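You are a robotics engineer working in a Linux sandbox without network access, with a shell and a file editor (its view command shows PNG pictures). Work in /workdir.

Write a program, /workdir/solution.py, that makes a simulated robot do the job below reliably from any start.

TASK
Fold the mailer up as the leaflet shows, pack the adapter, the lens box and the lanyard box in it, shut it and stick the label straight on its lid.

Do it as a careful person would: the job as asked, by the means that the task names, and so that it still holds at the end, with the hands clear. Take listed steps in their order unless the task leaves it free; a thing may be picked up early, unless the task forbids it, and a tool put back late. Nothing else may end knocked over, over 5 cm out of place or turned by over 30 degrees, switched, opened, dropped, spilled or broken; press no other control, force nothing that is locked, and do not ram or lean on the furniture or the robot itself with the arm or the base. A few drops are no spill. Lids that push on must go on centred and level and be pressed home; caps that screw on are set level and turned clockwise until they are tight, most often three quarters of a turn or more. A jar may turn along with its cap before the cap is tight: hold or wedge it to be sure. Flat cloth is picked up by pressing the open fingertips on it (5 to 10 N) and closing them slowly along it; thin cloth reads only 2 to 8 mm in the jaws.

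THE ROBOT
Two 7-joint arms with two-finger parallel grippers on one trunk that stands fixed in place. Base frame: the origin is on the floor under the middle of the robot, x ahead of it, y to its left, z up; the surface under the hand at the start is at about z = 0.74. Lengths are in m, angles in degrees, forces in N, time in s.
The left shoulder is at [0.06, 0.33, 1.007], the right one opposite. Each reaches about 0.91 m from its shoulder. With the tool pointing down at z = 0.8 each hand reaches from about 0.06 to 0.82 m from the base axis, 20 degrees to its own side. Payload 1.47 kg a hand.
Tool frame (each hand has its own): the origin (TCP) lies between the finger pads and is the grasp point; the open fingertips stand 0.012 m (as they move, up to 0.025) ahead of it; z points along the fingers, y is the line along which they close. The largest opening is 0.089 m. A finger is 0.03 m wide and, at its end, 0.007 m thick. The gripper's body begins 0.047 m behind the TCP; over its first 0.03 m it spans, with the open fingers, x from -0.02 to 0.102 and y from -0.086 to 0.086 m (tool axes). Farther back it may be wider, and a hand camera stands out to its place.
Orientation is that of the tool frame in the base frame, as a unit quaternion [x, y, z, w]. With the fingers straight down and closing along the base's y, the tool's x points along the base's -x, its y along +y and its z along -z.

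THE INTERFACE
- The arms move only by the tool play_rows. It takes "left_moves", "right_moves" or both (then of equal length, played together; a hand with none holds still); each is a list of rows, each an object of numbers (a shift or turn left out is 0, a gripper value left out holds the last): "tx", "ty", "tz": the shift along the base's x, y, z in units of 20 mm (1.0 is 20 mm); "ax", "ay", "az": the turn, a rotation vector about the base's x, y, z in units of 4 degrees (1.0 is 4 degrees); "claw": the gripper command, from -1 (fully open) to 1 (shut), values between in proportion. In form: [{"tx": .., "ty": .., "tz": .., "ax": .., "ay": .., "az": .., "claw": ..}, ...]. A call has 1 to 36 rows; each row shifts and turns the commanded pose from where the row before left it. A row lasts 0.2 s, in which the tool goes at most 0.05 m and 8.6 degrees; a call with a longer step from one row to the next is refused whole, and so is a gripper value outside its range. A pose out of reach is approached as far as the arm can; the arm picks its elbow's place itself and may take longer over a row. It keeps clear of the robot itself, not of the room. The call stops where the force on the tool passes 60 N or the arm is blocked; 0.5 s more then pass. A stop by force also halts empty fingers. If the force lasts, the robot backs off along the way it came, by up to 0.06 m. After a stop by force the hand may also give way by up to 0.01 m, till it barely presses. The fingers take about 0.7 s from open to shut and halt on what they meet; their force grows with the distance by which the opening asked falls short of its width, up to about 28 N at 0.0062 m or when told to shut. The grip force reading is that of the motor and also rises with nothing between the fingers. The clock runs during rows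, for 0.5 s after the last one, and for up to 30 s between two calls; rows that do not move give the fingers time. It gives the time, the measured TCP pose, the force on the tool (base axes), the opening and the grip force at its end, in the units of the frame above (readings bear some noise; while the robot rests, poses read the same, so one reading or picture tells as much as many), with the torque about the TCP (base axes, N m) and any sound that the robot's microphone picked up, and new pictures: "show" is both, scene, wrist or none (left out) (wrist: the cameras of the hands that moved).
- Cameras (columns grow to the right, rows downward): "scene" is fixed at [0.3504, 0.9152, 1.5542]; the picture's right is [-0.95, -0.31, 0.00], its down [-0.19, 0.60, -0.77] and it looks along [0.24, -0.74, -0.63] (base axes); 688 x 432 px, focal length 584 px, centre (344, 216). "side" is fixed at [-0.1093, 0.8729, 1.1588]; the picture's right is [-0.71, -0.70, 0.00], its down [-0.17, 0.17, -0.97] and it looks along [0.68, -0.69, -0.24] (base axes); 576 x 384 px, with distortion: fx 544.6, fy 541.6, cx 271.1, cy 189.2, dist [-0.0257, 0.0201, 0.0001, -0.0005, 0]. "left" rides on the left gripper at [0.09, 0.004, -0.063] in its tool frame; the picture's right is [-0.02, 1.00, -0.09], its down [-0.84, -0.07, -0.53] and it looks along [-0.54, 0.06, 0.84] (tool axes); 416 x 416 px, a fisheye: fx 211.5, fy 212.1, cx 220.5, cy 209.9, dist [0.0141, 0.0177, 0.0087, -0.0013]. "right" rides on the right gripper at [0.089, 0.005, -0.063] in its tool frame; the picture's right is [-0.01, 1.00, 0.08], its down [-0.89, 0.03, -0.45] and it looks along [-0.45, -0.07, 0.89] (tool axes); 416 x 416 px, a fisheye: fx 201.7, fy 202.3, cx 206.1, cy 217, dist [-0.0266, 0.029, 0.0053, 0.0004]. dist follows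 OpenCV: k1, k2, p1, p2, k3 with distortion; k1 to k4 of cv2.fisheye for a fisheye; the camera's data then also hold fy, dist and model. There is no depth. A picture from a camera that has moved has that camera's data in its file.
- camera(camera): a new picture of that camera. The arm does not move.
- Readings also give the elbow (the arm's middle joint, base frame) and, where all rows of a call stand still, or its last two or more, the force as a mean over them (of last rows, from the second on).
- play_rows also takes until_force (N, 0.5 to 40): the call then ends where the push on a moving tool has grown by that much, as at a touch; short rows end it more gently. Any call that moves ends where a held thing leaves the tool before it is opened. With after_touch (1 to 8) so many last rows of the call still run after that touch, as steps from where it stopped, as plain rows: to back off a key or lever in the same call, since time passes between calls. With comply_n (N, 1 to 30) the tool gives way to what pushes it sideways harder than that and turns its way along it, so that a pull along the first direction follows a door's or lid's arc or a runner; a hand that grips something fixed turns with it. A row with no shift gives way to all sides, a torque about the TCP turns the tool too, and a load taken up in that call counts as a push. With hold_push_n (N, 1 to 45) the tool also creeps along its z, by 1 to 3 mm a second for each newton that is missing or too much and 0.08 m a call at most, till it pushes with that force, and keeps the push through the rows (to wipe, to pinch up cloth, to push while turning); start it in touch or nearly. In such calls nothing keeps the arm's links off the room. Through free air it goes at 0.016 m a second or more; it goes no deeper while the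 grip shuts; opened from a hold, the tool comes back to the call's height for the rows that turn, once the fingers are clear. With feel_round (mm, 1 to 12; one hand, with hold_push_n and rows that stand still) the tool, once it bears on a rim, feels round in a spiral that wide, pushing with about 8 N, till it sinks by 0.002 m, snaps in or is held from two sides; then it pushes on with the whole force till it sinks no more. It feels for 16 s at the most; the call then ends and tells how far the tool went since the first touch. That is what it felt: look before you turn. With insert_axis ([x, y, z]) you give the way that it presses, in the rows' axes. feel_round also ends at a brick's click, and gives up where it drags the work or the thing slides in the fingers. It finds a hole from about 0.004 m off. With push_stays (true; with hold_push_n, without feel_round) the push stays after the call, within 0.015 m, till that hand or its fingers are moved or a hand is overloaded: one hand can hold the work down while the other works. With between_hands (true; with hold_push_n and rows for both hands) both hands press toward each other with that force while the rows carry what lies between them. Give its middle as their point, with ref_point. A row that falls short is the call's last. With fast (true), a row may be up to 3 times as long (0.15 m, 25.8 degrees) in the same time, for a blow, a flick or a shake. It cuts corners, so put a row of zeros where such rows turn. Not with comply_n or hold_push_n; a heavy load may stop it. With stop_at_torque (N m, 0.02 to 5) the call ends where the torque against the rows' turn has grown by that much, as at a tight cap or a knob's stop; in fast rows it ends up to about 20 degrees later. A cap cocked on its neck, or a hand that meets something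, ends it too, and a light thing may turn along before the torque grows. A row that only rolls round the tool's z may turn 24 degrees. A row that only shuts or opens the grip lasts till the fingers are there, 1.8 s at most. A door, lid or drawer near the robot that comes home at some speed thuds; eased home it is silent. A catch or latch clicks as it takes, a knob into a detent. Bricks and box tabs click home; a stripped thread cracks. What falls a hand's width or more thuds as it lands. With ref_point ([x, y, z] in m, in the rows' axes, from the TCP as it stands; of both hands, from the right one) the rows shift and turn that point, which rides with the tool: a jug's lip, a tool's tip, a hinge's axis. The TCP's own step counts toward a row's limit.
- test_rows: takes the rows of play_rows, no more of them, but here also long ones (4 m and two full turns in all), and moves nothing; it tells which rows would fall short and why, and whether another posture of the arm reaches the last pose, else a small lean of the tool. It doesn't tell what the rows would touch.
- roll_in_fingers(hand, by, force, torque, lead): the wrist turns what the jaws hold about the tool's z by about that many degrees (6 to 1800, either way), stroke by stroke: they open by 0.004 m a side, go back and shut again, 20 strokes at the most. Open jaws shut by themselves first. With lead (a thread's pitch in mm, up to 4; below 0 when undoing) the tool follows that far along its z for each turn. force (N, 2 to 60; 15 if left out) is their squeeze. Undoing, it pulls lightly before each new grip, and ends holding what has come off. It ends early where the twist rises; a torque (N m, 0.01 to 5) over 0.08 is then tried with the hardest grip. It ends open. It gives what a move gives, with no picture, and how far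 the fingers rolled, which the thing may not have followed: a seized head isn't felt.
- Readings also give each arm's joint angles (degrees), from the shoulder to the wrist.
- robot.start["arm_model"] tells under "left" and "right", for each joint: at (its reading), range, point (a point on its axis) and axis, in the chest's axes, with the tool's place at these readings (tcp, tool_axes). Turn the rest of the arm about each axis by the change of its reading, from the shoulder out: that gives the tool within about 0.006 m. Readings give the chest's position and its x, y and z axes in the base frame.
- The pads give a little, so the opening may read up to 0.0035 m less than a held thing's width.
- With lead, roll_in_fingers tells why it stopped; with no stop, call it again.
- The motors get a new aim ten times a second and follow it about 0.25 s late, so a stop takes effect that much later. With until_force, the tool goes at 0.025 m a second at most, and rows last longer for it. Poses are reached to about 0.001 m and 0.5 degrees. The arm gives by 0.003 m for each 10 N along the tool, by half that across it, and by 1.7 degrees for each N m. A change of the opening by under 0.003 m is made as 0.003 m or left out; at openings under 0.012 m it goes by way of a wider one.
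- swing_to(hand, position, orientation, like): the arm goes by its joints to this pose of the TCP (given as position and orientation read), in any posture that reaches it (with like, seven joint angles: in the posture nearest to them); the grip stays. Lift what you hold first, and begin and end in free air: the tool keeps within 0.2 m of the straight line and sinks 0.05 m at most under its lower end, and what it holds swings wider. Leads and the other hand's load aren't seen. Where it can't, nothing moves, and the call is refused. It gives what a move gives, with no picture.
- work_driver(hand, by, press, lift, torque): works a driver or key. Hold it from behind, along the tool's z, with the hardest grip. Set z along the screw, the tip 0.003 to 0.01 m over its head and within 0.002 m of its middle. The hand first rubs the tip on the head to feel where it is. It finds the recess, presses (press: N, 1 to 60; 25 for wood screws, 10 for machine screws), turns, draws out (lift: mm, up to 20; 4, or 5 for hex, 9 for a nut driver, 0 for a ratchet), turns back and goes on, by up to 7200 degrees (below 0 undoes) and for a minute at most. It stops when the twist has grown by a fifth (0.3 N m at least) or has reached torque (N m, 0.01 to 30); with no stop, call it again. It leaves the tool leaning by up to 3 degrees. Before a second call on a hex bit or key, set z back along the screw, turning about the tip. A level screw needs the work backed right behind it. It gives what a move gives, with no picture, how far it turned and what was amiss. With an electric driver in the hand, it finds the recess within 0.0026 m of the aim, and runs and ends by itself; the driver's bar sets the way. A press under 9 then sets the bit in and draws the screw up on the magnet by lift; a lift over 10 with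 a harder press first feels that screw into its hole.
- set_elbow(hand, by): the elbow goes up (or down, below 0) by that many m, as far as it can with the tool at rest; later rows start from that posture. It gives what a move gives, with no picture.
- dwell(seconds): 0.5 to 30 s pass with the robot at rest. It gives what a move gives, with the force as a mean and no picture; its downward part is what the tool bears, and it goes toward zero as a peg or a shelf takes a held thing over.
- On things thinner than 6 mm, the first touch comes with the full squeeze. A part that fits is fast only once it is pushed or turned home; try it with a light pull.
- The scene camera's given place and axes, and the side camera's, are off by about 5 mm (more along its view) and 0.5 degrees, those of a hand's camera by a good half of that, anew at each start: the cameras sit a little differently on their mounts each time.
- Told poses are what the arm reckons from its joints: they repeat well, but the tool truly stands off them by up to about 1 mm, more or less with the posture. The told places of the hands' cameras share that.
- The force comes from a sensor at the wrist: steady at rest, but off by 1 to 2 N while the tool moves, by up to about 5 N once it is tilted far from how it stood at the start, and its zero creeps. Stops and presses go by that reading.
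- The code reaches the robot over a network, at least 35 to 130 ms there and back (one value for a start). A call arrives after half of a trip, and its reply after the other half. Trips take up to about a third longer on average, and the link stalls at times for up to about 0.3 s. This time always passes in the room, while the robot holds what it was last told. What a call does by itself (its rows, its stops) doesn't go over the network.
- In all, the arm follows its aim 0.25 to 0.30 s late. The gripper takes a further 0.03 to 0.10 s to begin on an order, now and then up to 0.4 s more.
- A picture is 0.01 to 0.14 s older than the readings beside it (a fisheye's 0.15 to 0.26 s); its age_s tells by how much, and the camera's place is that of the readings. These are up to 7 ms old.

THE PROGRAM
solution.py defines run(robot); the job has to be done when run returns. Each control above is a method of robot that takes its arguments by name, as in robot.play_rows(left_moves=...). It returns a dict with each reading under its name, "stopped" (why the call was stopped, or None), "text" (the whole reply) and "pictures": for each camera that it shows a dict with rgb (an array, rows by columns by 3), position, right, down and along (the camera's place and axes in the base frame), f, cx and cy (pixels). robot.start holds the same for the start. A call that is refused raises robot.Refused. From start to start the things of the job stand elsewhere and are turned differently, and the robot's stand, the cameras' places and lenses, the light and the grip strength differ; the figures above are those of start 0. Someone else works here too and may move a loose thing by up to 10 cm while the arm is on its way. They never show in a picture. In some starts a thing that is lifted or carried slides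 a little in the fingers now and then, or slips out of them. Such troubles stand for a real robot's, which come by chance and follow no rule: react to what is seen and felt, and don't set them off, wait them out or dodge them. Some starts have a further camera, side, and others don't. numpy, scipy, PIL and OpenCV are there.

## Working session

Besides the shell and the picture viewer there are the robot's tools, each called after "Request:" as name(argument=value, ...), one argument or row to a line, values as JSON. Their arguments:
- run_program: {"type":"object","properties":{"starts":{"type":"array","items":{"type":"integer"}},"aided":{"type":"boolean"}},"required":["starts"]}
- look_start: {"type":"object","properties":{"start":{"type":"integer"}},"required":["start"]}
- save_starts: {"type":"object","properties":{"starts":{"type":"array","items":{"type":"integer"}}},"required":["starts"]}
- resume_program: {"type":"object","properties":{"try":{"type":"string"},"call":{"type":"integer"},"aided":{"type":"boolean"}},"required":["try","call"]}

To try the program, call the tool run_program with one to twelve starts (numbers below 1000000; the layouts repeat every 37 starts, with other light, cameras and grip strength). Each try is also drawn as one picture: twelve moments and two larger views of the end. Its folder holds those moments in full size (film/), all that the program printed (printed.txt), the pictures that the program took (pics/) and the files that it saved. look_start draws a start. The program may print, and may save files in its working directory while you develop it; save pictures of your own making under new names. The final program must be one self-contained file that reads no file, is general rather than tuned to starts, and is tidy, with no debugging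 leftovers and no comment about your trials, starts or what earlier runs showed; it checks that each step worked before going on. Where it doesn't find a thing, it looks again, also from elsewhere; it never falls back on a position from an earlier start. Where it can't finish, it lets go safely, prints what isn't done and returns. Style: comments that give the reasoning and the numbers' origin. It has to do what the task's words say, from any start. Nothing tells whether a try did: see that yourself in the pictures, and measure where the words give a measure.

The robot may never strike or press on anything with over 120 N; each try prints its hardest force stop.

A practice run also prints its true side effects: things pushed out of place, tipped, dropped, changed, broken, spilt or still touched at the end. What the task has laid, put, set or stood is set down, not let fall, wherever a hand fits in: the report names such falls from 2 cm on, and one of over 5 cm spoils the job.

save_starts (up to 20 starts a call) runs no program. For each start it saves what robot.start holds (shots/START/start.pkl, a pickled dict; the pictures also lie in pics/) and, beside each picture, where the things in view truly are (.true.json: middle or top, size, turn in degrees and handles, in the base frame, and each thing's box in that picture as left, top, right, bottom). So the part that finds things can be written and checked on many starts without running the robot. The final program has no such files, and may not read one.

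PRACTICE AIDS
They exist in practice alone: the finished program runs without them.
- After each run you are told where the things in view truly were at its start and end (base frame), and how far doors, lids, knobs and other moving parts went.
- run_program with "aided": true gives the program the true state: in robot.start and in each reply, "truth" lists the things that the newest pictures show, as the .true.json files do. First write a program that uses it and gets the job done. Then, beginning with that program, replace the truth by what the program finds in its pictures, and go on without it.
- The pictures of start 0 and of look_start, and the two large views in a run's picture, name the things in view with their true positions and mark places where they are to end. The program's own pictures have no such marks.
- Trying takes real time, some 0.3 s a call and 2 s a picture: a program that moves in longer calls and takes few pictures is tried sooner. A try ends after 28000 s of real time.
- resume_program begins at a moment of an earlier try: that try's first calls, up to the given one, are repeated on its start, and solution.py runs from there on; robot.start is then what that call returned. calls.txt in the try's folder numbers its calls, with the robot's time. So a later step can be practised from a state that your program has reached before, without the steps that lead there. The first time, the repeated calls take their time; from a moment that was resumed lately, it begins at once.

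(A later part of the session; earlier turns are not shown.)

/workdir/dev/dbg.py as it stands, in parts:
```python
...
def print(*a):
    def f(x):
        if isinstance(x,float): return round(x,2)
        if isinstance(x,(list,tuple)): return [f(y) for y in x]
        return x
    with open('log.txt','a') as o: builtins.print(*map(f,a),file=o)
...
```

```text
truly, at the start (base frame, m): mailer middle [0.568, 0.057, 0.735], turned -114.0 degrees; adapter middle [0.602, 0.342, 0.752], turned -79.0 degrees; mailer inside top [0.572, 0.056, 0.736], turned -114.0 degrees; lens box middle [0.564, 0.399, 0.748], turned 104.0 degrees; lanyard box middle [0.504, 0.48, 0.746], turned 166.0 degrees; label middle [0.598, -0.309, 0.809], turned -68.0 degrees; mailer right front ear middle [0.456, -0.013, 0.735], turned to -0.0 degrees (shut 90.0, open 0.0); mailer right wall top middle [0.505, -0.084, 0.735], turned to -0.0 degrees (shut 90.0, open 0.0); mailer right outer wall middle [0.518, -0.055, 0.735], turned to -0.0 degrees (shut 90.0, open 0.0); mailer right inner wall middle [0.492, -0.113, 0.735], turned to -0.0 degrees (shut 90.0, open 0.0); mailer front wall middle [0.5, 0.088, 0.735], turned to 0.0 degrees (shut 90.0, open 0.0); mailer right back ear middle [0.591, -0.073, 0.735], turned to 0.0 degrees (shut 90.0, open 0.0); picking tray middle [0.565, 0.41, 0.738], turned 25.0 degrees; mailer back wall middle [0.637, 0.026, 0.735], turned to -0.0 degrees (shut 90.0, open 0.0); mailer left front ear middle [0.546, 0.188, 0.735], turned to -0.0 degrees (shut 90.0, open 0.0); mailer right lid wing middle [0.662, -0.098, 0.735], turned to 0.0 degrees (shut 90.0, open 0.0)
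truly, at the end (base frame, m): mailer middle [0.514, 0.078, 0.735], turned -92.0 degrees; adapter middle [0.511, 0.027, 0.751], turned 87.0 degrees; mailer inside top [0.518, 0.078, 0.736], turned -92.0 degrees; lens box middle [0.521, 0.125, 0.747], turned -92.0 degrees; lanyard box middle [0.52, 0.077, 0.745], turned -92.0 degrees; label middle [0.513, 0.061, 0.793], turned -92.0 degrees; picking tray middle [0.565, 0.41, 0.738], turned 25.0 degrees; mailer left wall top middle [0.517, 0.169, 0.793], turned to 93.7 degrees (shut 90.0, open 0.0); label feeder middle [0.65, -0.292, 0.771], turned -67.0 degrees; mailer left front ear middle [0.49, 0.169, 0.763], turned to 89.4 degrees (shut 90.0, open 0.0); mailer left outer wall middle [0.517, 0.172, 0.764], turned to 89.5 degrees (shut 90.0, open 0.0); mailer left inner wall middle [0.516, 0.165, 0.764], turned to 85.5 degrees (shut 90.0, open 0.0); mailer left lid wing middle [0.518, 0.159, 0.77], turned to 93.0 degrees (shut 90.0, open 0.0); mailer left back ear middle [0.542, 0.168, 0.762], turned to 89.4 degrees (shut 90.0, open 0.0); mailer lid middle [0.514, 0.078, 0.791], turned to 91.5 degrees (shut 90.0, open 0.0); mailer front wall middle [0.467, 0.08, 0.764], turned to 89.1 degrees (shut 90.0, open 0.0)
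truly, parts that move: mailer right front ear turns from 90 (shut) to 0 (open) degrees: -0 at the start, -36.8 to 151.3 on the way, 89.4 at the end; mailer right wall top turns from 90 (shut) to 0 (open) degrees: -0 at the start, -1.2 to 98.9 on the way, 94.7 at the end; mailer right outer wall turns from 90 (shut) to 0 (open) degrees: -0 at the start, -1.1 to 90.4 on the way, 89.5 at the end; mailer right inner wall turns from 90 (shut) to 0 (open) degrees: -0 at the start, -2.3 to 109.9 on the way, 84.6 at the end; mailer front wall turns from 90 (shut) to 0 (open) degrees: 0 at the start, 0 to 149.1 on the way, 89.1 at the end; mailer right back ear turns from 90 (shut) to 0 (open) degrees: 0 at the start, -38.4 to 156.8 on the way, 89.4 at the end; mailer back wall turns from 90 (shut) to 0 (open) degrees: -0 at the start, -0 to 151.1 on the way, 91.3 at the end; mailer left front ear turns from 90 (shut) to 0 (open) degrees: -0 at the start, -36.8 to 150.7 on the way, 89.4 at the end
Trying to fold the back wall: stopped in row 10 (right hand): the force on the tool passed its limit at 60 N (the readings are from after the stop); the commanded pose is now the measured one.
Trying to fold the left side: the inner wall does not come against the outer one.
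The mailer is packed, shut and labelled.

start 3717: the program ran to its end; ended at 910 s after 408 calls; force stops 0; side effects: none; picture: runs/103_start3717/film.png
truly, at the start (base frame, m): mailer middle [0.565, 0.008, 0.746], turned -100.0 degrees; adapter middle [0.46, 0.334, 0.761], turned -127.0 degrees; mailer inside top [0.569, 0.007, 0.748], turned -100.0 degrees; lens box middle [0.536, 0.35, 0.76], turned 94.0 degrees; lanyard box middle [0.66, 0.336, 0.758], turned 9.0 degrees; label middle [0.573, -0.377, 0.82], turned -88.0 degrees; mailer right front ear middle [0.473, -0.088, 0.746], turned to -0.0 degrees (shut 90.0, open 0.0); mailer right wall top middle [0.538, -0.145, 0.746], turned to -0.0 degrees (shut 90.0, open 0.0); mailer right inner wall middle [0.533, -0.176, 0.746], turned to -0.0 degrees (shut 90.0, open 0.0); mailer right outer wall middle [0.544, -0.113, 0.746], turned to -0.0 degrees (shut 90.0, open 0.0); mailer front wall middle [0.491, 0.021, 0.746], turned to 0.0 degrees (shut 90.0, open 0.0); picking tray middle [0.55, 0.329, 0.75], turned -83.0 degrees; mailer left front ear middle [0.512, 0.129, 0.746], turned to -0.0 degrees (shut 90.0, open 0.0); mailer left inner wall middle [0.598, 0.191, 0.746], turned to -0.0 degrees (shut 90.0, open 0.0); mailer right back ear middle [0.619, -0.113, 0.746], turned to 0.0 degrees (shut 90.0, open 0.0); mailer left wall top middle [0.592, 0.16, 0.746], turned to -0.0 degrees (shut 90.0, open 0.0)
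truly, at the end (base frame, m): mailer middle [0.505, 0.022, 0.746], turned -94.0 degrees; adapter middle [0.508, -0.029, 0.761], turned 87.0 degrees; mailer inside top [0.509, 0.021, 0.748], turned -94.0 degrees; lens box middle [0.515, 0.073, 0.759], turned -94.0 degrees; lanyard box middle [0.512, 0.023, 0.757], turned -94.0 degrees; label middle [0.502, 0.006, 0.806], turned -94.0 degrees; label feeder middle [0.626, -0.375, 0.782], turned -88.0 degrees; picking tray middle [0.55, 0.329, 0.75], turned -83.0 degrees; mailer left wall top middle [0.511, 0.112, 0.804], turned to 94.7 degrees (shut 90.0, open 0.0); mailer left front ear middle [0.484, 0.113, 0.774], turned to 89.4 degrees (shut 90.0, open 0.0); mailer left outer wall middle [0.511, 0.115, 0.776], turned to 89.5 degrees (shut 90.0, open 0.0); mailer left inner wall middle [0.51, 0.108, 0.776], turned to 84.6 degrees (shut 90.0, open 0.0); mailer left lid wing middle [0.511, 0.102, 0.783], turned to 92.6 degrees (shut 90.0, open 0.0); mailer left back ear middle [0.536, 0.11, 0.773], turned to 89.4 degrees (shut 90.0, open 0.0); mailer right wall top middle [0.499, -0.068, 0.804], turned to 94.8 degrees (shut 90.0, open 0.0); mailer right outer wall middle [0.499, -0.072, 0.776], turned to 89.5 degrees (shut 90.0, open 0.0)
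truly, parts that move: mailer right front ear turns from 90 (shut) to 0 (open) degrees: -0 at the start, -35 to 154.5 on the way, 89.4 at the end; mailer right wall top turns from 90 (shut) to 0 (open) degrees: -0 at the start, -0.3 to 98.9 on the way, 94.8 at the end; mailer right inner wall turns from 90 (shut) to 0 (open) degrees: -0 at the start, -0.5 to 109.4 on the way, 84.5 at the end; mailer right outer wall turns from 90 (shut) to 0 (open) degrees: -0 at the start, -0 to 90.4 on the way, 89.5 at the end; mailer front wall turns from 90 (shut) to 0 (open) degrees: 0 at the start, 0 to 148.7 on the way, 89.3 at the end; mailer left front ear turns from 90 (shut) to 0 (open) degrees: -0 at the start, -35 to 150.5 on the way, 89.4 at the end; mailer left inner wall turns from 90 (shut) to 0 (open) degrees: -0 at the start, -2.1 to 110.6 on the way, 84.6 at the end; mailer right back ear turns from 90 (shut) to 0 (open) degrees: 0 at the start, -9.6 to 151.9 on the way, 89.4 at the end
The mailer is packed, shut and labelled.

start 3722: the program ran to its end; ended at 944 s after 443 calls; force stops 0; side effects: none; picture: runs/103_start3722/film.png
truly, at the start (base frame, m): mailer middle [0.606, -0.177, 0.735], turned -57.0 degrees; adapter middle [0.707, 0.088, 0.751], turned -122.0 degrees; mailer inside top [0.61, -0.175, 0.736], turned -57.0 degrees; lens box middle [0.774, 0.119, 0.748], turned -48.0 degrees; lanyard box middle [0.855, 0.114, 0.746], turned 7.0 degrees; label middle [0.545, -0.553, 0.809], turned -118.0 degrees; mailer left front ear middle [0.484, -0.125, 0.735], turned to -0.0 degrees (shut 90.0, open 0.0); mailer front wall middle [0.543, -0.218, 0.735], turned to 0.0 degrees (shut 90.0, open 0.0); mailer left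 outer wall middle [0.539, -0.074, 0.735], turned to -0.0 degrees (shut 90.0, open 0.0); mailer right front ear middle [0.604, -0.309, 0.735], turned to -0.0 degrees (shut 90.0, open 0.0); mailer left wall top middle [0.522, -0.047, 0.735], turned to -0.0 degrees (shut 90.0, open 0.0); mailer left inner wall middle [0.505, -0.021, 0.735], turned to -0.0 degrees (shut 90.0, open 0.0); mailer right outer wall middle [0.673, -0.28, 0.735], turned to -0.0 degrees (shut 90.0, open 0.0); mailer left back ear middle [0.608, -0.044, 0.735], turned to 0.0 degrees (shut 90.0, open 0.0); mailer back wall middle [0.67, -0.136, 0.735], turned to -0.0 degrees (shut 90.0, open 0.0); mailer right wall top middle [0.691, -0.307, 0.735], turned to -0.0 degrees (shut 90.0, open 0.0)
truly, at the end (base frame, m): mailer middle [0.541, -0.096, 0.735], turned -92.0 degrees; adapter middle [0.547, -0.149, 0.751], turned -90.0 degrees; mailer inside top [0.545, -0.096, 0.736], turned -92.0 degrees; lens box middle [0.547, -0.048, 0.747], turned 88.0 degrees; lanyard box middle [0.551, -0.1, 0.746], turned -91.0 degrees; label middle [0.54, -0.112, 0.793], turned -92.0 degrees; mailer right wall top middle [0.539, -0.186, 0.793], turned to 94.3 degrees (shut 90.0, open 0.0); label feeder middle [0.591, -0.578, 0.771], turned -118.0 degrees; mailer right front ear middle [0.512, -0.185, 0.763], turned to 89.4 degrees (shut 90.0, open 0.0); mailer right outer wall middle [0.538, -0.19, 0.764], turned to 89.5 degrees (shut 90.0, open 0.0); mailer right inner wall middle [0.539, -0.182, 0.764], turned to 85.0 degrees (shut 90.0, open 0.0); mailer right lid wing middle [0.54, -0.177, 0.77], turned to 91.8 degrees (shut 90.0, open 0.0); mailer right back ear middle [0.564, -0.187, 0.762], turned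 to 89.4 degrees (shut 90.0, open 0.0); mailer lid middle [0.541, -0.096, 0.791], turned to 91.5 degrees (shut 90.0, open 0.0); mailer front wall middle [0.494, -0.095, 0.764], turned to 89.1 degrees (shut 90.0, open 0.0); mailer tuck flap middle [0.497, -0.095, 0.763], turned to 88.0 degrees (shut 90.0, open 0.0)
truly, parts that move: mailer left front ear turns from 90 (shut) to 0 (open) degrees: -0 at the start, -39.1 to 150.6 on the way, 89.4 at the end; mailer front wall turns from 90 (shut) to 0 (open) degrees: 0 at the start, 0 to 149.7 on the way, 89.1 at the end; mailer left outer wall turns from 90 (shut) to 0 (open) degrees: -0 at the start, -0 to 90.4 on the way, 89.5 at the end; mailer right front ear turns from 90 (shut) to 0 (open) degrees: -0 at the start, -39.1 to 152.6 on the way, 89.4 at the end; mailer left wall top turns from 90 (shut) to 0 (open) degrees: -0 at the start, -0 to 96.2 on the way, 94.1 at the end; mailer left inner wall turns from 90 (shut) to 0 (open) degrees: -0 at the start, -0 to 118.5 on the way, 85.2 at the end; mailer right outer wall turns from 90 (shut) to 0 (open) degrees: -0 at the start, -0 to 90.4 on the way, 89.5 at the end; mailer left back ear turns from 90 (shut) to 0 (open) degrees: 0 at the start, -4.6 to 140 on the way, 89.4 at the end
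The mailer is packed, shut and labelled.

start 3725: the program ran to its end; ended at 931 s after 413 calls; force stops 0; side effects: none; picture: runs/103_start3725/film.png
truly, at the start (base frame, m): mailer middle [0.557, 0.057, 0.732], turned -96.0 degrees; adapter middle [0.444, 0.429, 0.749], turned -60.0 degrees; mailer inside top [0.561, 0.057, 0.733], turned -96.0 degrees; lens box middle [0.516, 0.383, 0.746], turned 64.0 degrees; lanyard box middle [0.614, 0.336, 0.743], turned 18.0 degrees; label middle [0.706, -0.307, 0.806], turned -41.0 degrees; picking tray middle [0.533, 0.385, 0.735], turned -108.0 degrees; mailer left front ear middle [0.495, 0.174, 0.732], turned to -0.0 degrees (shut 90.0, open 0.0); mailer left inner wall middle [0.576, 0.242, 0.732], turned to -0.0 degrees (shut 90.0, open 0.0); mailer left wall top middle [0.573, 0.211, 0.732], turned to -0.0 degrees (shut 90.0, open 0.0); mailer right front ear middle [0.472, -0.045, 0.732], turned to -0.0 degrees (shut 90.0, open 0.0); mailer left outer wall middle [0.57, 0.179, 0.732], turned to -0.0 degrees (shut 90.0, open 0.0); mailer front wall middle [0.482, 0.065, 0.732], turned to 0.0 degrees (shut 90.0, open 0.0); mailer right outer wall middle [0.545, -0.065, 0.732], turned to -0.0 degrees (shut 90.0, open 0.0); mailer right wall top middle [0.541, -0.097, 0.732], turned to -0.0 degrees (shut 90.0, open 0.0); mailer right inner wall middle [0.538, -0.128, 0.732], turned to -0.0 degrees (shut 90.0, open 0.0)
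truly, at the end (base frame, m): mailer middle [0.533, 0.033, 0.732], turned -91.0 degrees; adapter middle [0.532, -0.023, 0.748], turned 90.0 degrees; mailer inside top [0.537, 0.033, 0.733], turned -91.0 degrees; lens box middle [0.536, 0.082, 0.745], turned -91.0 degrees; lanyard box middle [0.538, 0.028, 0.742], turned -91.0 degrees; label middle [0.533, 0.016, 0.79], turned -92.0 degrees; picking tray middle [0.533, 0.385, 0.735], turned -108.0 degrees; mailer left wall top middle [0.535, 0.123, 0.789], turned to 94.4 degrees (shut 90.0, open 0.0); mailer left front ear middle [0.508, 0.123, 0.759], turned to 89.4 degrees (shut 90.0, open 0.0); mailer left outer wall middle [0.535, 0.126, 0.761], turned to 89.5 degrees (shut 90.0, open 0.0); mailer left inner wall middle [0.535, 0.119, 0.761], turned to 84.8 degrees (shut 90.0, open 0.0); mailer left lid wing middle [0.536, 0.114, 0.767], turned to 92.6 degrees (shut 90.0, open 0.0); mailer left back ear middle [0.561, 0.123, 0.759], turned to 89.4 degrees (shut 90.0, open 0.0); label feeder middle [0.741, -0.267, 0.768], turned -41.0 degrees; mailer right wall top middle [0.532, -0.057, 0.789], turned to 94.7 degrees (shut 90.0, open 0.0); mailer right outer wall middle [0.532, -0.061, 0.761], turned to 89.5 degrees (shut 90.0, open 0.0)
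truly, parts that move: mailer left front ear turns from 90 (shut) to 0 (open) degrees: -0 at the start, -43.5 to 150.8 on the way, 89.4 at the end; mailer left inner wall turns from 90 (shut) to 0 (open) degrees: -0 at the start, -2.9 to 111.3 on the way, 84.8 at the end; mailer left wall top turns from 90 (shut) to 0 (open) degrees: -0 at the start, -1.5 to 97.4 on the way, 94.4 at the end; mailer right front ear turns from 90 (shut) to 0 (open) degrees: -0 at the start, -43.5 to 152.1 on the way, 89.4 at the end; mailer left outer wall turns from 90 (shut) to 0 (open) degrees: -0 at the start, -0.4 to 90.4 on the way, 89.5 at the end; mailer front wall turns from 90 (shut) to 0 (open) degrees: 0 at the start, 0 to 150.8 on the way, 89.1 at the end; mailer right outer wall turns from 90 (shut) to 0 (open) degrees: -0 at the start, -0 to 90.4 on the way, 89.5 at the end; mailer right wall top turns from 90 (shut) to 0 (open) degrees: -0 at the start, -0.5 to 99.2 on the way, 94.7 at the end
The mailer is packed, shut and labelled.

start 3730: the program ran to its end; ended at 914 s after 417 calls; force stops 0; side effects: none; picture: runs/103_start3730/film.png
truly, at the start (base frame, m): mailer middle [0.624, -0.004, 0.736], turned -60.0 degrees; adapter middle [0.677, 0.289, 0.752], turned 41.0 degrees; mailer inside top [0.627, -0.002, 0.738], turned -60.0 degrees; lens box middle [0.76, 0.286, 0.75], turned 40.0 degrees; lanyard box middle [0.569, 0.288, 0.747], turned 99.0 degrees; label middle [0.581, -0.395, 0.81], turned -68.0 degrees; mailer left inner wall middle [0.529, 0.157, 0.736], turned to -0.0 degrees (shut 90.0, open 0.0); mailer left wall top middle [0.545, 0.13, 0.736], turned to -0.0 degrees (shut 90.0, open 0.0); mailer left outer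 wall middle [0.562, 0.102, 0.736], turned to -0.0 degrees (shut 90.0, open 0.0); picking tray middle [0.667, 0.28, 0.74], turned 89.0 degrees; mailer front wall middle [0.559, -0.042, 0.736], turned to 0.0 degrees (shut 90.0, open 0.0); mailer right front ear middle [0.616, -0.136, 0.736], turned to -0.0 degrees (shut 90.0, open 0.0); mailer left front ear middle [0.504, 0.053, 0.736], turned to -0.0 degrees (shut 90.0, open 0.0); mailer left back ear middle [0.632, 0.128, 0.736], turned to 0.0 degrees (shut 90.0, open 0.0); mailer left lid wing middle [0.7, 0.16, 0.736], turned to 0.0 degrees (shut 90.0, open 0.0); label feeder middle [0.63, -0.376, 0.772], turned -68.0 degrees
truly, at the end (base frame, m): mailer middle [0.564, -0.002, 0.736], turned -84.0 degrees; adapter middle [0.574, -0.048, 0.751], turned -83.0 degrees; mailer inside top [0.568, -0.001, 0.738], turned -84.0 degrees; lens box middle [0.563, 0.049, 0.749], turned 95.0 degrees; lanyard box middle [0.569, -0.001, 0.746], turned -83.0 degrees; label middle [0.567, -0.014, 0.794], turned -84.0 degrees; label feeder middle [0.631, -0.377, 0.772], turned -68.0 degrees; picking tray middle [0.667, 0.28, 0.74], turned 89.0 degrees; mailer left wall top middle [0.554, 0.088, 0.794], turned to 94.2 degrees (shut 90.0, open 0.0); mailer right wall top middle [0.574, -0.091, 0.794], turned to 94.7 degrees (shut 90.0, open 0.0); mailer right front ear middle [0.547, -0.094, 0.764], turned to 89.4 degrees (shut 90.0, open 0.0); mailer left outer wall middle [0.554, 0.091, 0.766], turned to 89.5 degrees (shut 90.0, open 0.0); mailer left front ear middle [0.527, 0.085, 0.764], turned to 89.4 degrees (shut 90.0, open 0.0); mailer right outer wall middle [0.574, -0.095, 0.766], turned to 89.5 degrees (shut 90.0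, open 0.0); mailer left inner wall middle [0.554, 0.084, 0.766], turned to 85.1 degrees (shut 90.0, open 0.0); mailer left lid wing middle [0.557, 0.079, 0.771], turned to 92.4 degrees (shut 90.0, open 0.0)
truly, parts that move: mailer left inner wall turns from 90 (shut) to 0 (open) degrees: -0 at the start, -0 to 110.7 on the way, 85.1 at the end; mailer left wall top turns from 90 (shut) to 0 (open) degrees: -0 at the start, -0 to 97.2 on the way, 94.2 at the end; mailer left outer wall turns from 90 (shut) to 0 (open) degrees: -0 at the start, -0 to 90.4 on the way, 89.5 at the end; mailer front wall turns from 90 (shut) to 0 (open) degrees: 0 at the start, 0 to 151.6 on the way, 89.1 at the end; mailer right front ear turns from 90 (shut) to 0 (open) degrees: -0 at the start, -46.3 to 154.6 on the way, 89.4 at the end; mailer left front ear turns from 90 (shut) to 0 (open) degrees: -0 at the start, -46.3 to 151.5 on the way, 89.4 at the end; mailer left back ear turns from 90 (shut) to 0 (open) degrees: 0 at the start, -13 to 142.2 on the way, 89.4 at the end; mailer left lid wing turns from 90 (shut) to 0 (open) degrees: 0 at the start, 0 to 164.4 on the way, 92.4 at the end
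The mailer is packed, shut and labelled.

start 3732: the program ran to its end; ended at 915 s after 403 calls; force stops 0; side effects: none; picture: runs/103_start3732/film.png
truly, at the start (base frame, m): mailer middle [0.627, -0.078, 0.738], turned -67.0 degrees; adapter middle [0.746, 0.294, 0.755], turned 66.0 degrees; mailer inside top [0.63, -0.077, 0.739], turned -67.0 degrees; lens box middle [0.741, 0.2, 0.752], turned -148.0 degrees; lanyard box middle [0.711, 0.394, 0.749], turned -56.0 degrees; label middle [0.655, -0.477, 0.812], turned -54.0 degrees; mailer front wall middle [0.557, -0.107, 0.738], turned to 0.0 degrees (shut 90.0, open 0.0); mailer right front ear middle [0.601, -0.208, 0.738], turned to -0.0 degrees (shut 90.0, open 0.0); mailer left front ear middle [0.516, -0.006, 0.738], turned to -0.0 degrees (shut 90.0, open 0.0); mailer right outer wall middle [0.674, -0.191, 0.738], turned to -0.0 degrees (shut 90.0, open 0.0); mailer right wall top middle [0.687, -0.221, 0.738], turned to -0.0 degrees (shut 90.0, open 0.0); mailer left outer wall middle [0.579, 0.035, 0.738], turned to -0.0 degrees (shut 90.0, open 0.0); mailer right inner wall middle [0.699, -0.25, 0.738], turned to -0.0 degrees (shut 90.0, open 0.0); mailer left wall top middle [0.567, 0.064, 0.738], turned to -0.0 degrees (shut 90.0, open 0.0); mailer back wall middle [0.697, -0.049, 0.738], turned to -0.0 degrees (shut 90.0, open 0.0); mailer left inner wall middle [0.554, 0.093, 0.738], turned to -0.0 degrees (shut 90.0, open 0.0)
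truly, at the end (base frame, m): mailer middle [0.574, 0.011, 0.738], turned -87.0 degrees; adapter middle [0.58, -0.039, 0.753], turned 93.0 degrees; mailer inside top [0.577, 0.011, 0.739], turned -87.0 degrees; lens box middle [0.575, 0.06, 0.751], turned -88.0 degrees; lanyard box middle [0.58, 0.009, 0.748], turned 93.0 degrees; label middle [0.576, -0.006, 0.796], turned -87.0 degrees; label feeder middle [0.698, -0.446, 0.774], turned -54.0 degrees; mailer left wall top middle [0.569, 0.101, 0.796], turned to 94.7 degrees (shut 90.0, open 0.0); mailer left front ear middle [0.542, 0.1, 0.766], turned to 89.4 degrees (shut 90.0, open 0.0); mailer left outer wall middle [0.569, 0.104, 0.767], turned to 89.5 degrees (shut 90.0, open 0.0); picking tray middle [0.736, 0.283, 0.741], turned 14.0 degrees; mailer left inner wall middle [0.569, 0.097, 0.767], turned to 84.6 degrees (shut 90.0, open 0.0); mailer right wall top middle [0.578, -0.079, 0.796], turned to 94.8 degrees (shut 90.0, open 0.0); mailer left lid wing middle [0.571, 0.092, 0.773], turned to 93.0 degrees (shut 90.0, open 0.0); mailer left back ear middle [0.595, 0.102, 0.765], turned to 89.4 degrees (shut 90.0, open 0.0); mailer right front ear middle [0.551, -0.08, 0.766], turned to 89.4 degrees (shut 90.0, open 0.0)
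truly, parts that move: mailer front wall turns from 90 (shut) to 0 (open) degrees: 0 at the start, 0 to 152.9 on the way, 89.1 at the end; mailer right front ear turns from 90 (shut) to 0 (open) degrees: -0 at the start, -51.1 to 151 on the way, 89.4 at the end; mailer left front ear turns from 90 (shut) to 0 (open) degrees: -0 at the start, -51.1 to 152.6 on the way, 89.4 at the end; mailer right outer wall turns from 90 (shut) to 0 (open) degrees: -0 at the start, -6 to 90.4 on the way, 89.5 at the end; mailer right wall top turns from 90 (shut) to 0 (open) degrees: -0 at the start, -0.9 to 98.8 on the way, 94.8 at the end; mailer left outer wall turns from 90 (shut) to 0 (open) degrees: -0 at the start, -0 to 90.4 on the way, 89.5 at the end; mailer right inner wall turns from 90 (shut) to 0 (open) degrees: -0 at the start, -1.5 to 105.7 on the way, 84.5 at the end; mailer left wall top turns from 90 (shut) to 0 (open) degrees: -0 at the start, -0 to 98.1 on the way, 94.7 at the end
The mailer is packed, shut and labelled.
```

```bash
cd /workdir && cp solution.py tmp/solution_103.py && cp -r src tmp/src_103 && for d in runs/103_start*; do echo "${d##*start}: $(cut -c1-110 $d/printed.txt | tr '\n' '|')"; done
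```

```text
3702: Trying to pack the lanyard box: the fingers met something beside the lanyard box.|The mailer is packed, shut and labelled.|
3703: Trying to pack the lanyard box: the lanyard box has slipped out.|The mailer is packed, shut and labelled.|
3704: The mailer is packed, shut and labelled.|
3705: The mailer is packed, shut and labelled.|
3706: Trying to raise the front wall: stopped in row 5 (left hand): the held thing left the tool; the commanded pose|The mailer is packed, shut and labelled.|
3708: The mailer is packed, shut and labelled.|
3712: Trying to fold the back wall: stopped in row 10 (right hand): the force on the tool passed its limit at 60 N (|Trying to fold the left side: the inner wall does not come against the outer one.|The mailer is packed, shut and labelled.|
3717: The mailer is packed, shut and labelled.|
3722: The mailer is packed, shut and labelled.|
3725: The mailer is packed, shut and labelled.|
3730: The mailer is packed, shut and labelled.|
3732: The mailer is packed, shut and labelled.|
```

```bash
cd /workdir && cmp solution.py tmp/solution_103.py && echo same && wc solution.py && ls runs | grep '^103' && ls runs/103_start3717 && cat runs/103_start3717/printed.txt | tail -20
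```

```text
same
  1987  12623 105235 solution.py
103_start3702
103_start3703
103_start3704
103_start3705
103_start3706
103_start3708
103_start3712
103_start3717
103_start3722
103_start3725
103_start3730
103_start3732
calls.txt
film
film.png
pics
printed.txt
solution.py
The mailer is packed, shut and labelled.
```

View /workdir/runs/103_start3717/film.png

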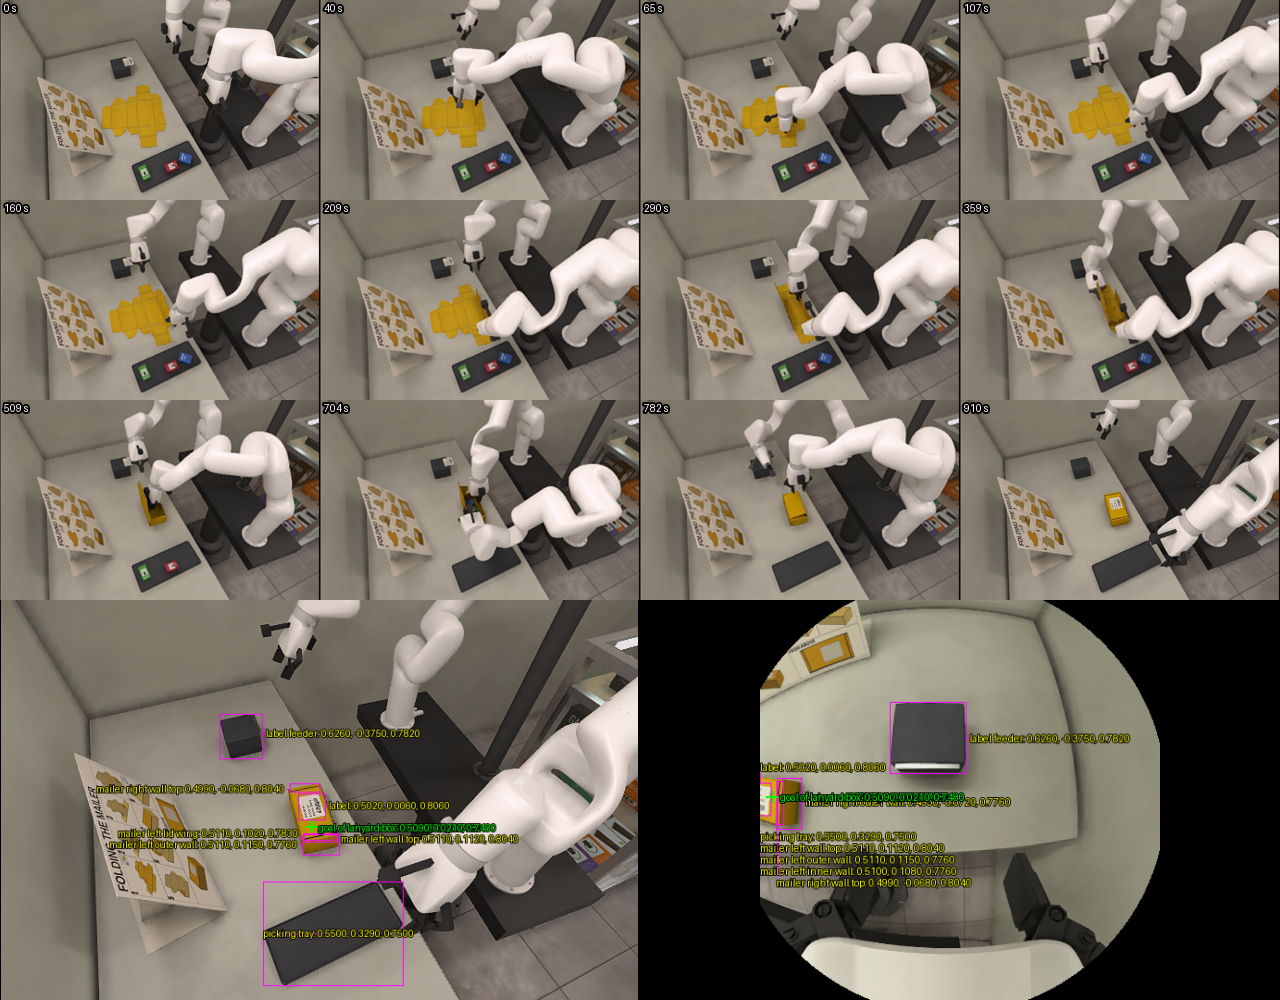

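```bash
cd /workdir && ls runs/103_start3717/film runs/103_start3717/pics | tail -40 && cat > tmp/endz.py <<'E'
import glob,cv2,numpy as np
ims=[]
for d in sorted(glob.glob('runs/103_start*')):
    f=sorted(glob.glob(d+'/film/*.png'))
    f=[x for x in f]
    im=cv2.imread(f[-1])
    hsv=cv2.cvtColor(im,cv2.COLOR_BGR2HSV)
    print(d,f[-1],im.shape)
E
python3 tmp/endz.py
```

```text
316_right.json
316_right.png
319_right.json
319_right.png
327_left.json
327_left.png
331_left.json
331_left.png
339_right.json
339_right.png
347_right.json
347_right.png
353_right.json
353_right.png
360_right.json
360_right.png
368_left.json
368_left.png
375_left.json
375_left.png
381_left.json
381_left.png
386_left.json
386_left.png
398_left.json
398_left.png
402_left.json
402_left.png
413_left.json
413_left.png
419_left.json
419_left.png
424_right.json
424_right.png
438_left.json
438_left.png
444_left.json
444_left.png
458_left.json
458_left.png
runs/103_start3702 runs/103_start3702/film/11_952s.png (400, 640, 3)
runs/103_start3703 runs/103_start3703/film/11_939s.png (400, 640, 3)
runs/103_start3704 runs/103_start3704/film/11_896s.png (400, 640, 3)
runs/103_start3705 runs/103_start3705/film/11_921s.png (400, 640, 3)
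runs/103_start3706 runs/103_start3706/film/11_976s.png (400, 640, 3)
runs/103_start3708 runs/103_start3708/film/11_954s.png (400, 640, 3)
runs/103_start3712 runs/103_start3712/film/11_1018s.png (400, 640, 3)
runs/103_start3717 runs/103_start3717/film/11_910s.png (400, 640, 3)
runs/103_start3722 runs/103_start3722/film/11_944s.png (400, 640, 3)
runs/103_start3725 runs/103_start3725/film/11_931s.png (400, 640, 3)
runs/103_start3730 runs/103_start3730/film/11_914s.png (400, 640, 3)
runs/103_start3732 runs/103_start3732/film/11_915s.png (400, 640, 3)
```

```bash
cd /workdir && cat > tmp/endz.py <<'E'
import glob,cv2,numpy as np
ims=[];ims2=[]
for d in sorted(glob.glob('runs/103_start*')):
    f=sorted(glob.glob(d+'/film/*.png'))
    im=cv2.imread(f[-1])
    hsv=cv2.cvtColor(im,cv2.COLOR_BGR2HSV)
    m=((hsv[...,0]>8)&(hsv[...,0]<32)&(hsv[...,1]>150)&(hsv[...,2]>70)).astype(np.uint8)
    m=cv2.morphologyEx(m,cv2.MORPH_CLOSE,np.ones((3,3),np.uint8))
    n,l,s,c=cv2.connectedComponentsWithStats(m)
    sc=[s[i,4]*np.exp(-((c[i,0]-320)**2+(c[i,1]-210)**2)/(2*90**2)) for i in range(1,n)]
    i=1+int(np.argmax(sc))
    x,y=int(s[i,0]+s[i,2]/2),int(s[i,1]+s[i,3]/2)
    cr=cv2.getRectSubPix(im,(100,100),(x,y))
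    cr=cv2.resize(cr,(350,350),interpolation=cv2.INTER_CUBIC)
    cv2.putText(cr,d[-4:],(5,20),0,0.7,(0,0,255),2)
    ims.append(cr)
    p=sorted(glob.glob(d+'/pics/*.png'))[-1]
    q=cv2.resize(cv2.imread(p),(350,350))
    cv2.putText(q,d[-4:],(5,20),0,0.7,(0,0,255),2)
    ims2.append(q)
cv2.imwrite('tmp/end103.png',np.vstack([np.hstack(ims[i:i+4]) for i in (0,4,8)]))
cv2.imwrite('tmp/end103b.png',np.vstack([np.hstack(ims2[i:i+4]) for i in (0,4,8)]))
E
python3 tmp/endz.py
```

```text
(no output)
```

View /workdir/tmp/end103.png

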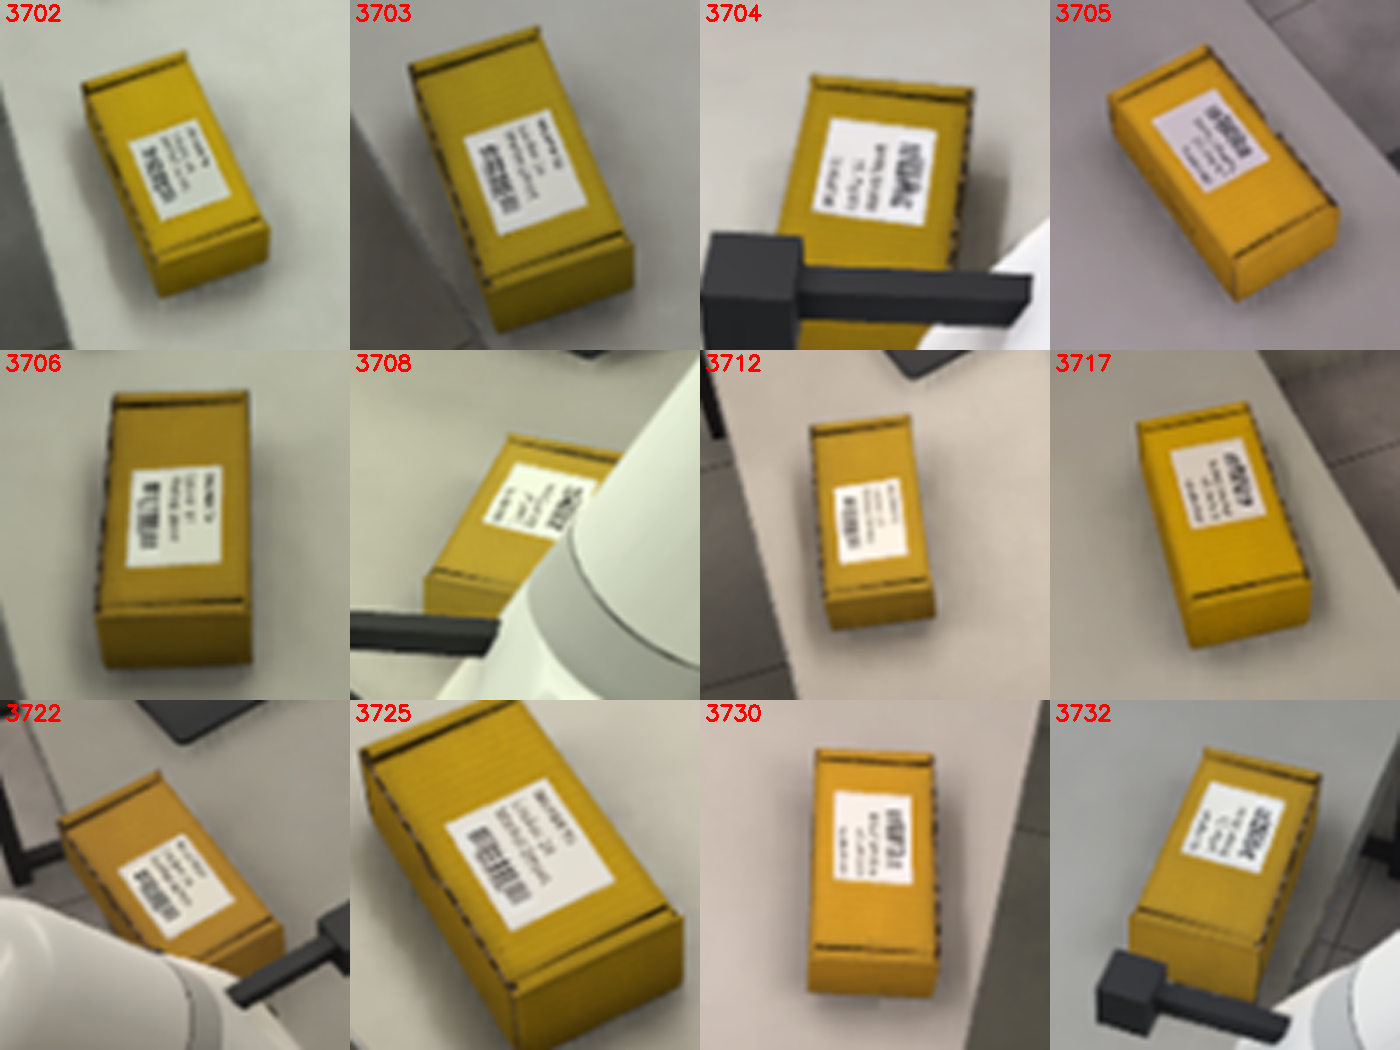

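View /workdir/tmp/end103b.png

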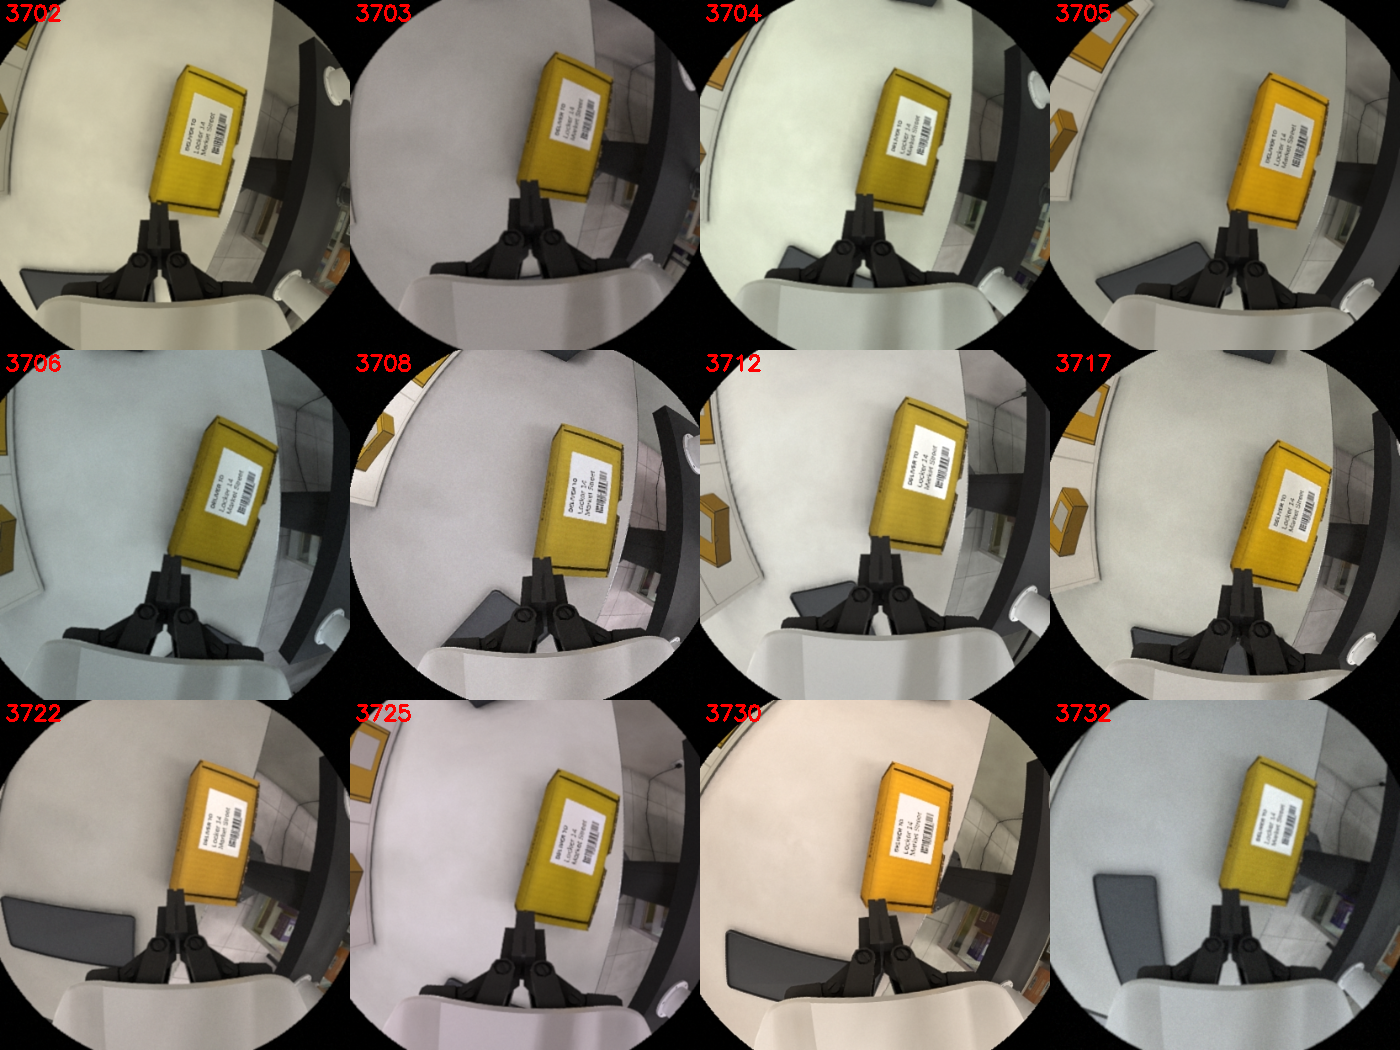

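```bash
cd /workdir && python3 -m py_compile solution.py && grep -nE '^\s*(import|from) ' solution.py; grep -niE 'truth|pickle|imwrite|imread|[^_a-z.]open\(|debug|dbg|TODO|aided|\btrial|earlier run|start [0-9]' solution.py; echo checked; for d in runs/103_start*; do echo "$d: $(cmp -s $d/solution.py solution.py && echo same) $(tr '\n' '|' < $d/printed.txt)"; done
```

```text
9:import re
10:from collections import namedtuple
11:from functools import partial
12:from itertools import chain, product
14:import cv2
15:import numpy as np
16:from scipy import ndimage, sparse
17:from scipy.sparse.csgraph import dijkstra
18:from scipy.spatial.transform import Rotation
1829:        from its edge. When fully `scooped`, it has raised the tab by half the pitch."""
595:                trial = {**values, name: values[name] + sign * scale * spread}
596:                score = cover(views, tint, shape, trial)
598:                    values, best = trial, score
609:    def pixels_at(trial, view):
610:        return view.project(np.vstack([outline for outline, _ in shape(trial, view)]))
643:        trial = {**values, "x": place[0], "y": place[1], "yaw": yaw}
644:        drawn = np.argwhere(view.draw(shape(trial, view))[1] & view.known)[::7, ::-1]
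646:        return {**trial, "x": x, "y": y}
648:    def in_sight(view, trial):
650:        return sample(view.known, np.vstack(view.draw(shape(trial, view))[0])).mean()
checked
runs/103_start3702: same Trying to pack the lanyard box: the fingers met something beside the lanyard box.|The mailer is packed, shut and labelled.|
runs/103_start3703: same Trying to pack the lanyard box: the lanyard box has slipped out.|The mailer is packed, shut and labelled.|
runs/103_start3704: same The mailer is packed, shut and labelled.|
runs/103_start3705: same The mailer is packed, shut and labelled.|
runs/103_start3706: same Trying to raise the front wall: stopped in row 5 (left hand): the held thing left the tool; the commanded pose is now the measured one.|The mailer is packed, shut and labelled.|
runs/103_start3708: same The mailer is packed, shut and labelled.|
runs/103_start3712: same Trying to fold the back wall: stopped in row 10 (right hand): the force on the tool passed its limit at 60 N (the readings are from after the stop); the commanded pose is now the measured one.|Trying to fold the left side: the inner wall does not come against the outer one.|The mailer is packed, shut and labelled.|
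runs/103_start3717: same The mailer is packed, shut and labelled.|
runs/103_start3722: same The mailer is packed, shut and labelled.|
runs/103_start3725: same The mailer is packed, shut and labelled.|
runs/103_start3730: same The mailer is packed, shut and labelled.|
runs/103_start3732: same The mailer is packed, shut and labelled.|
```

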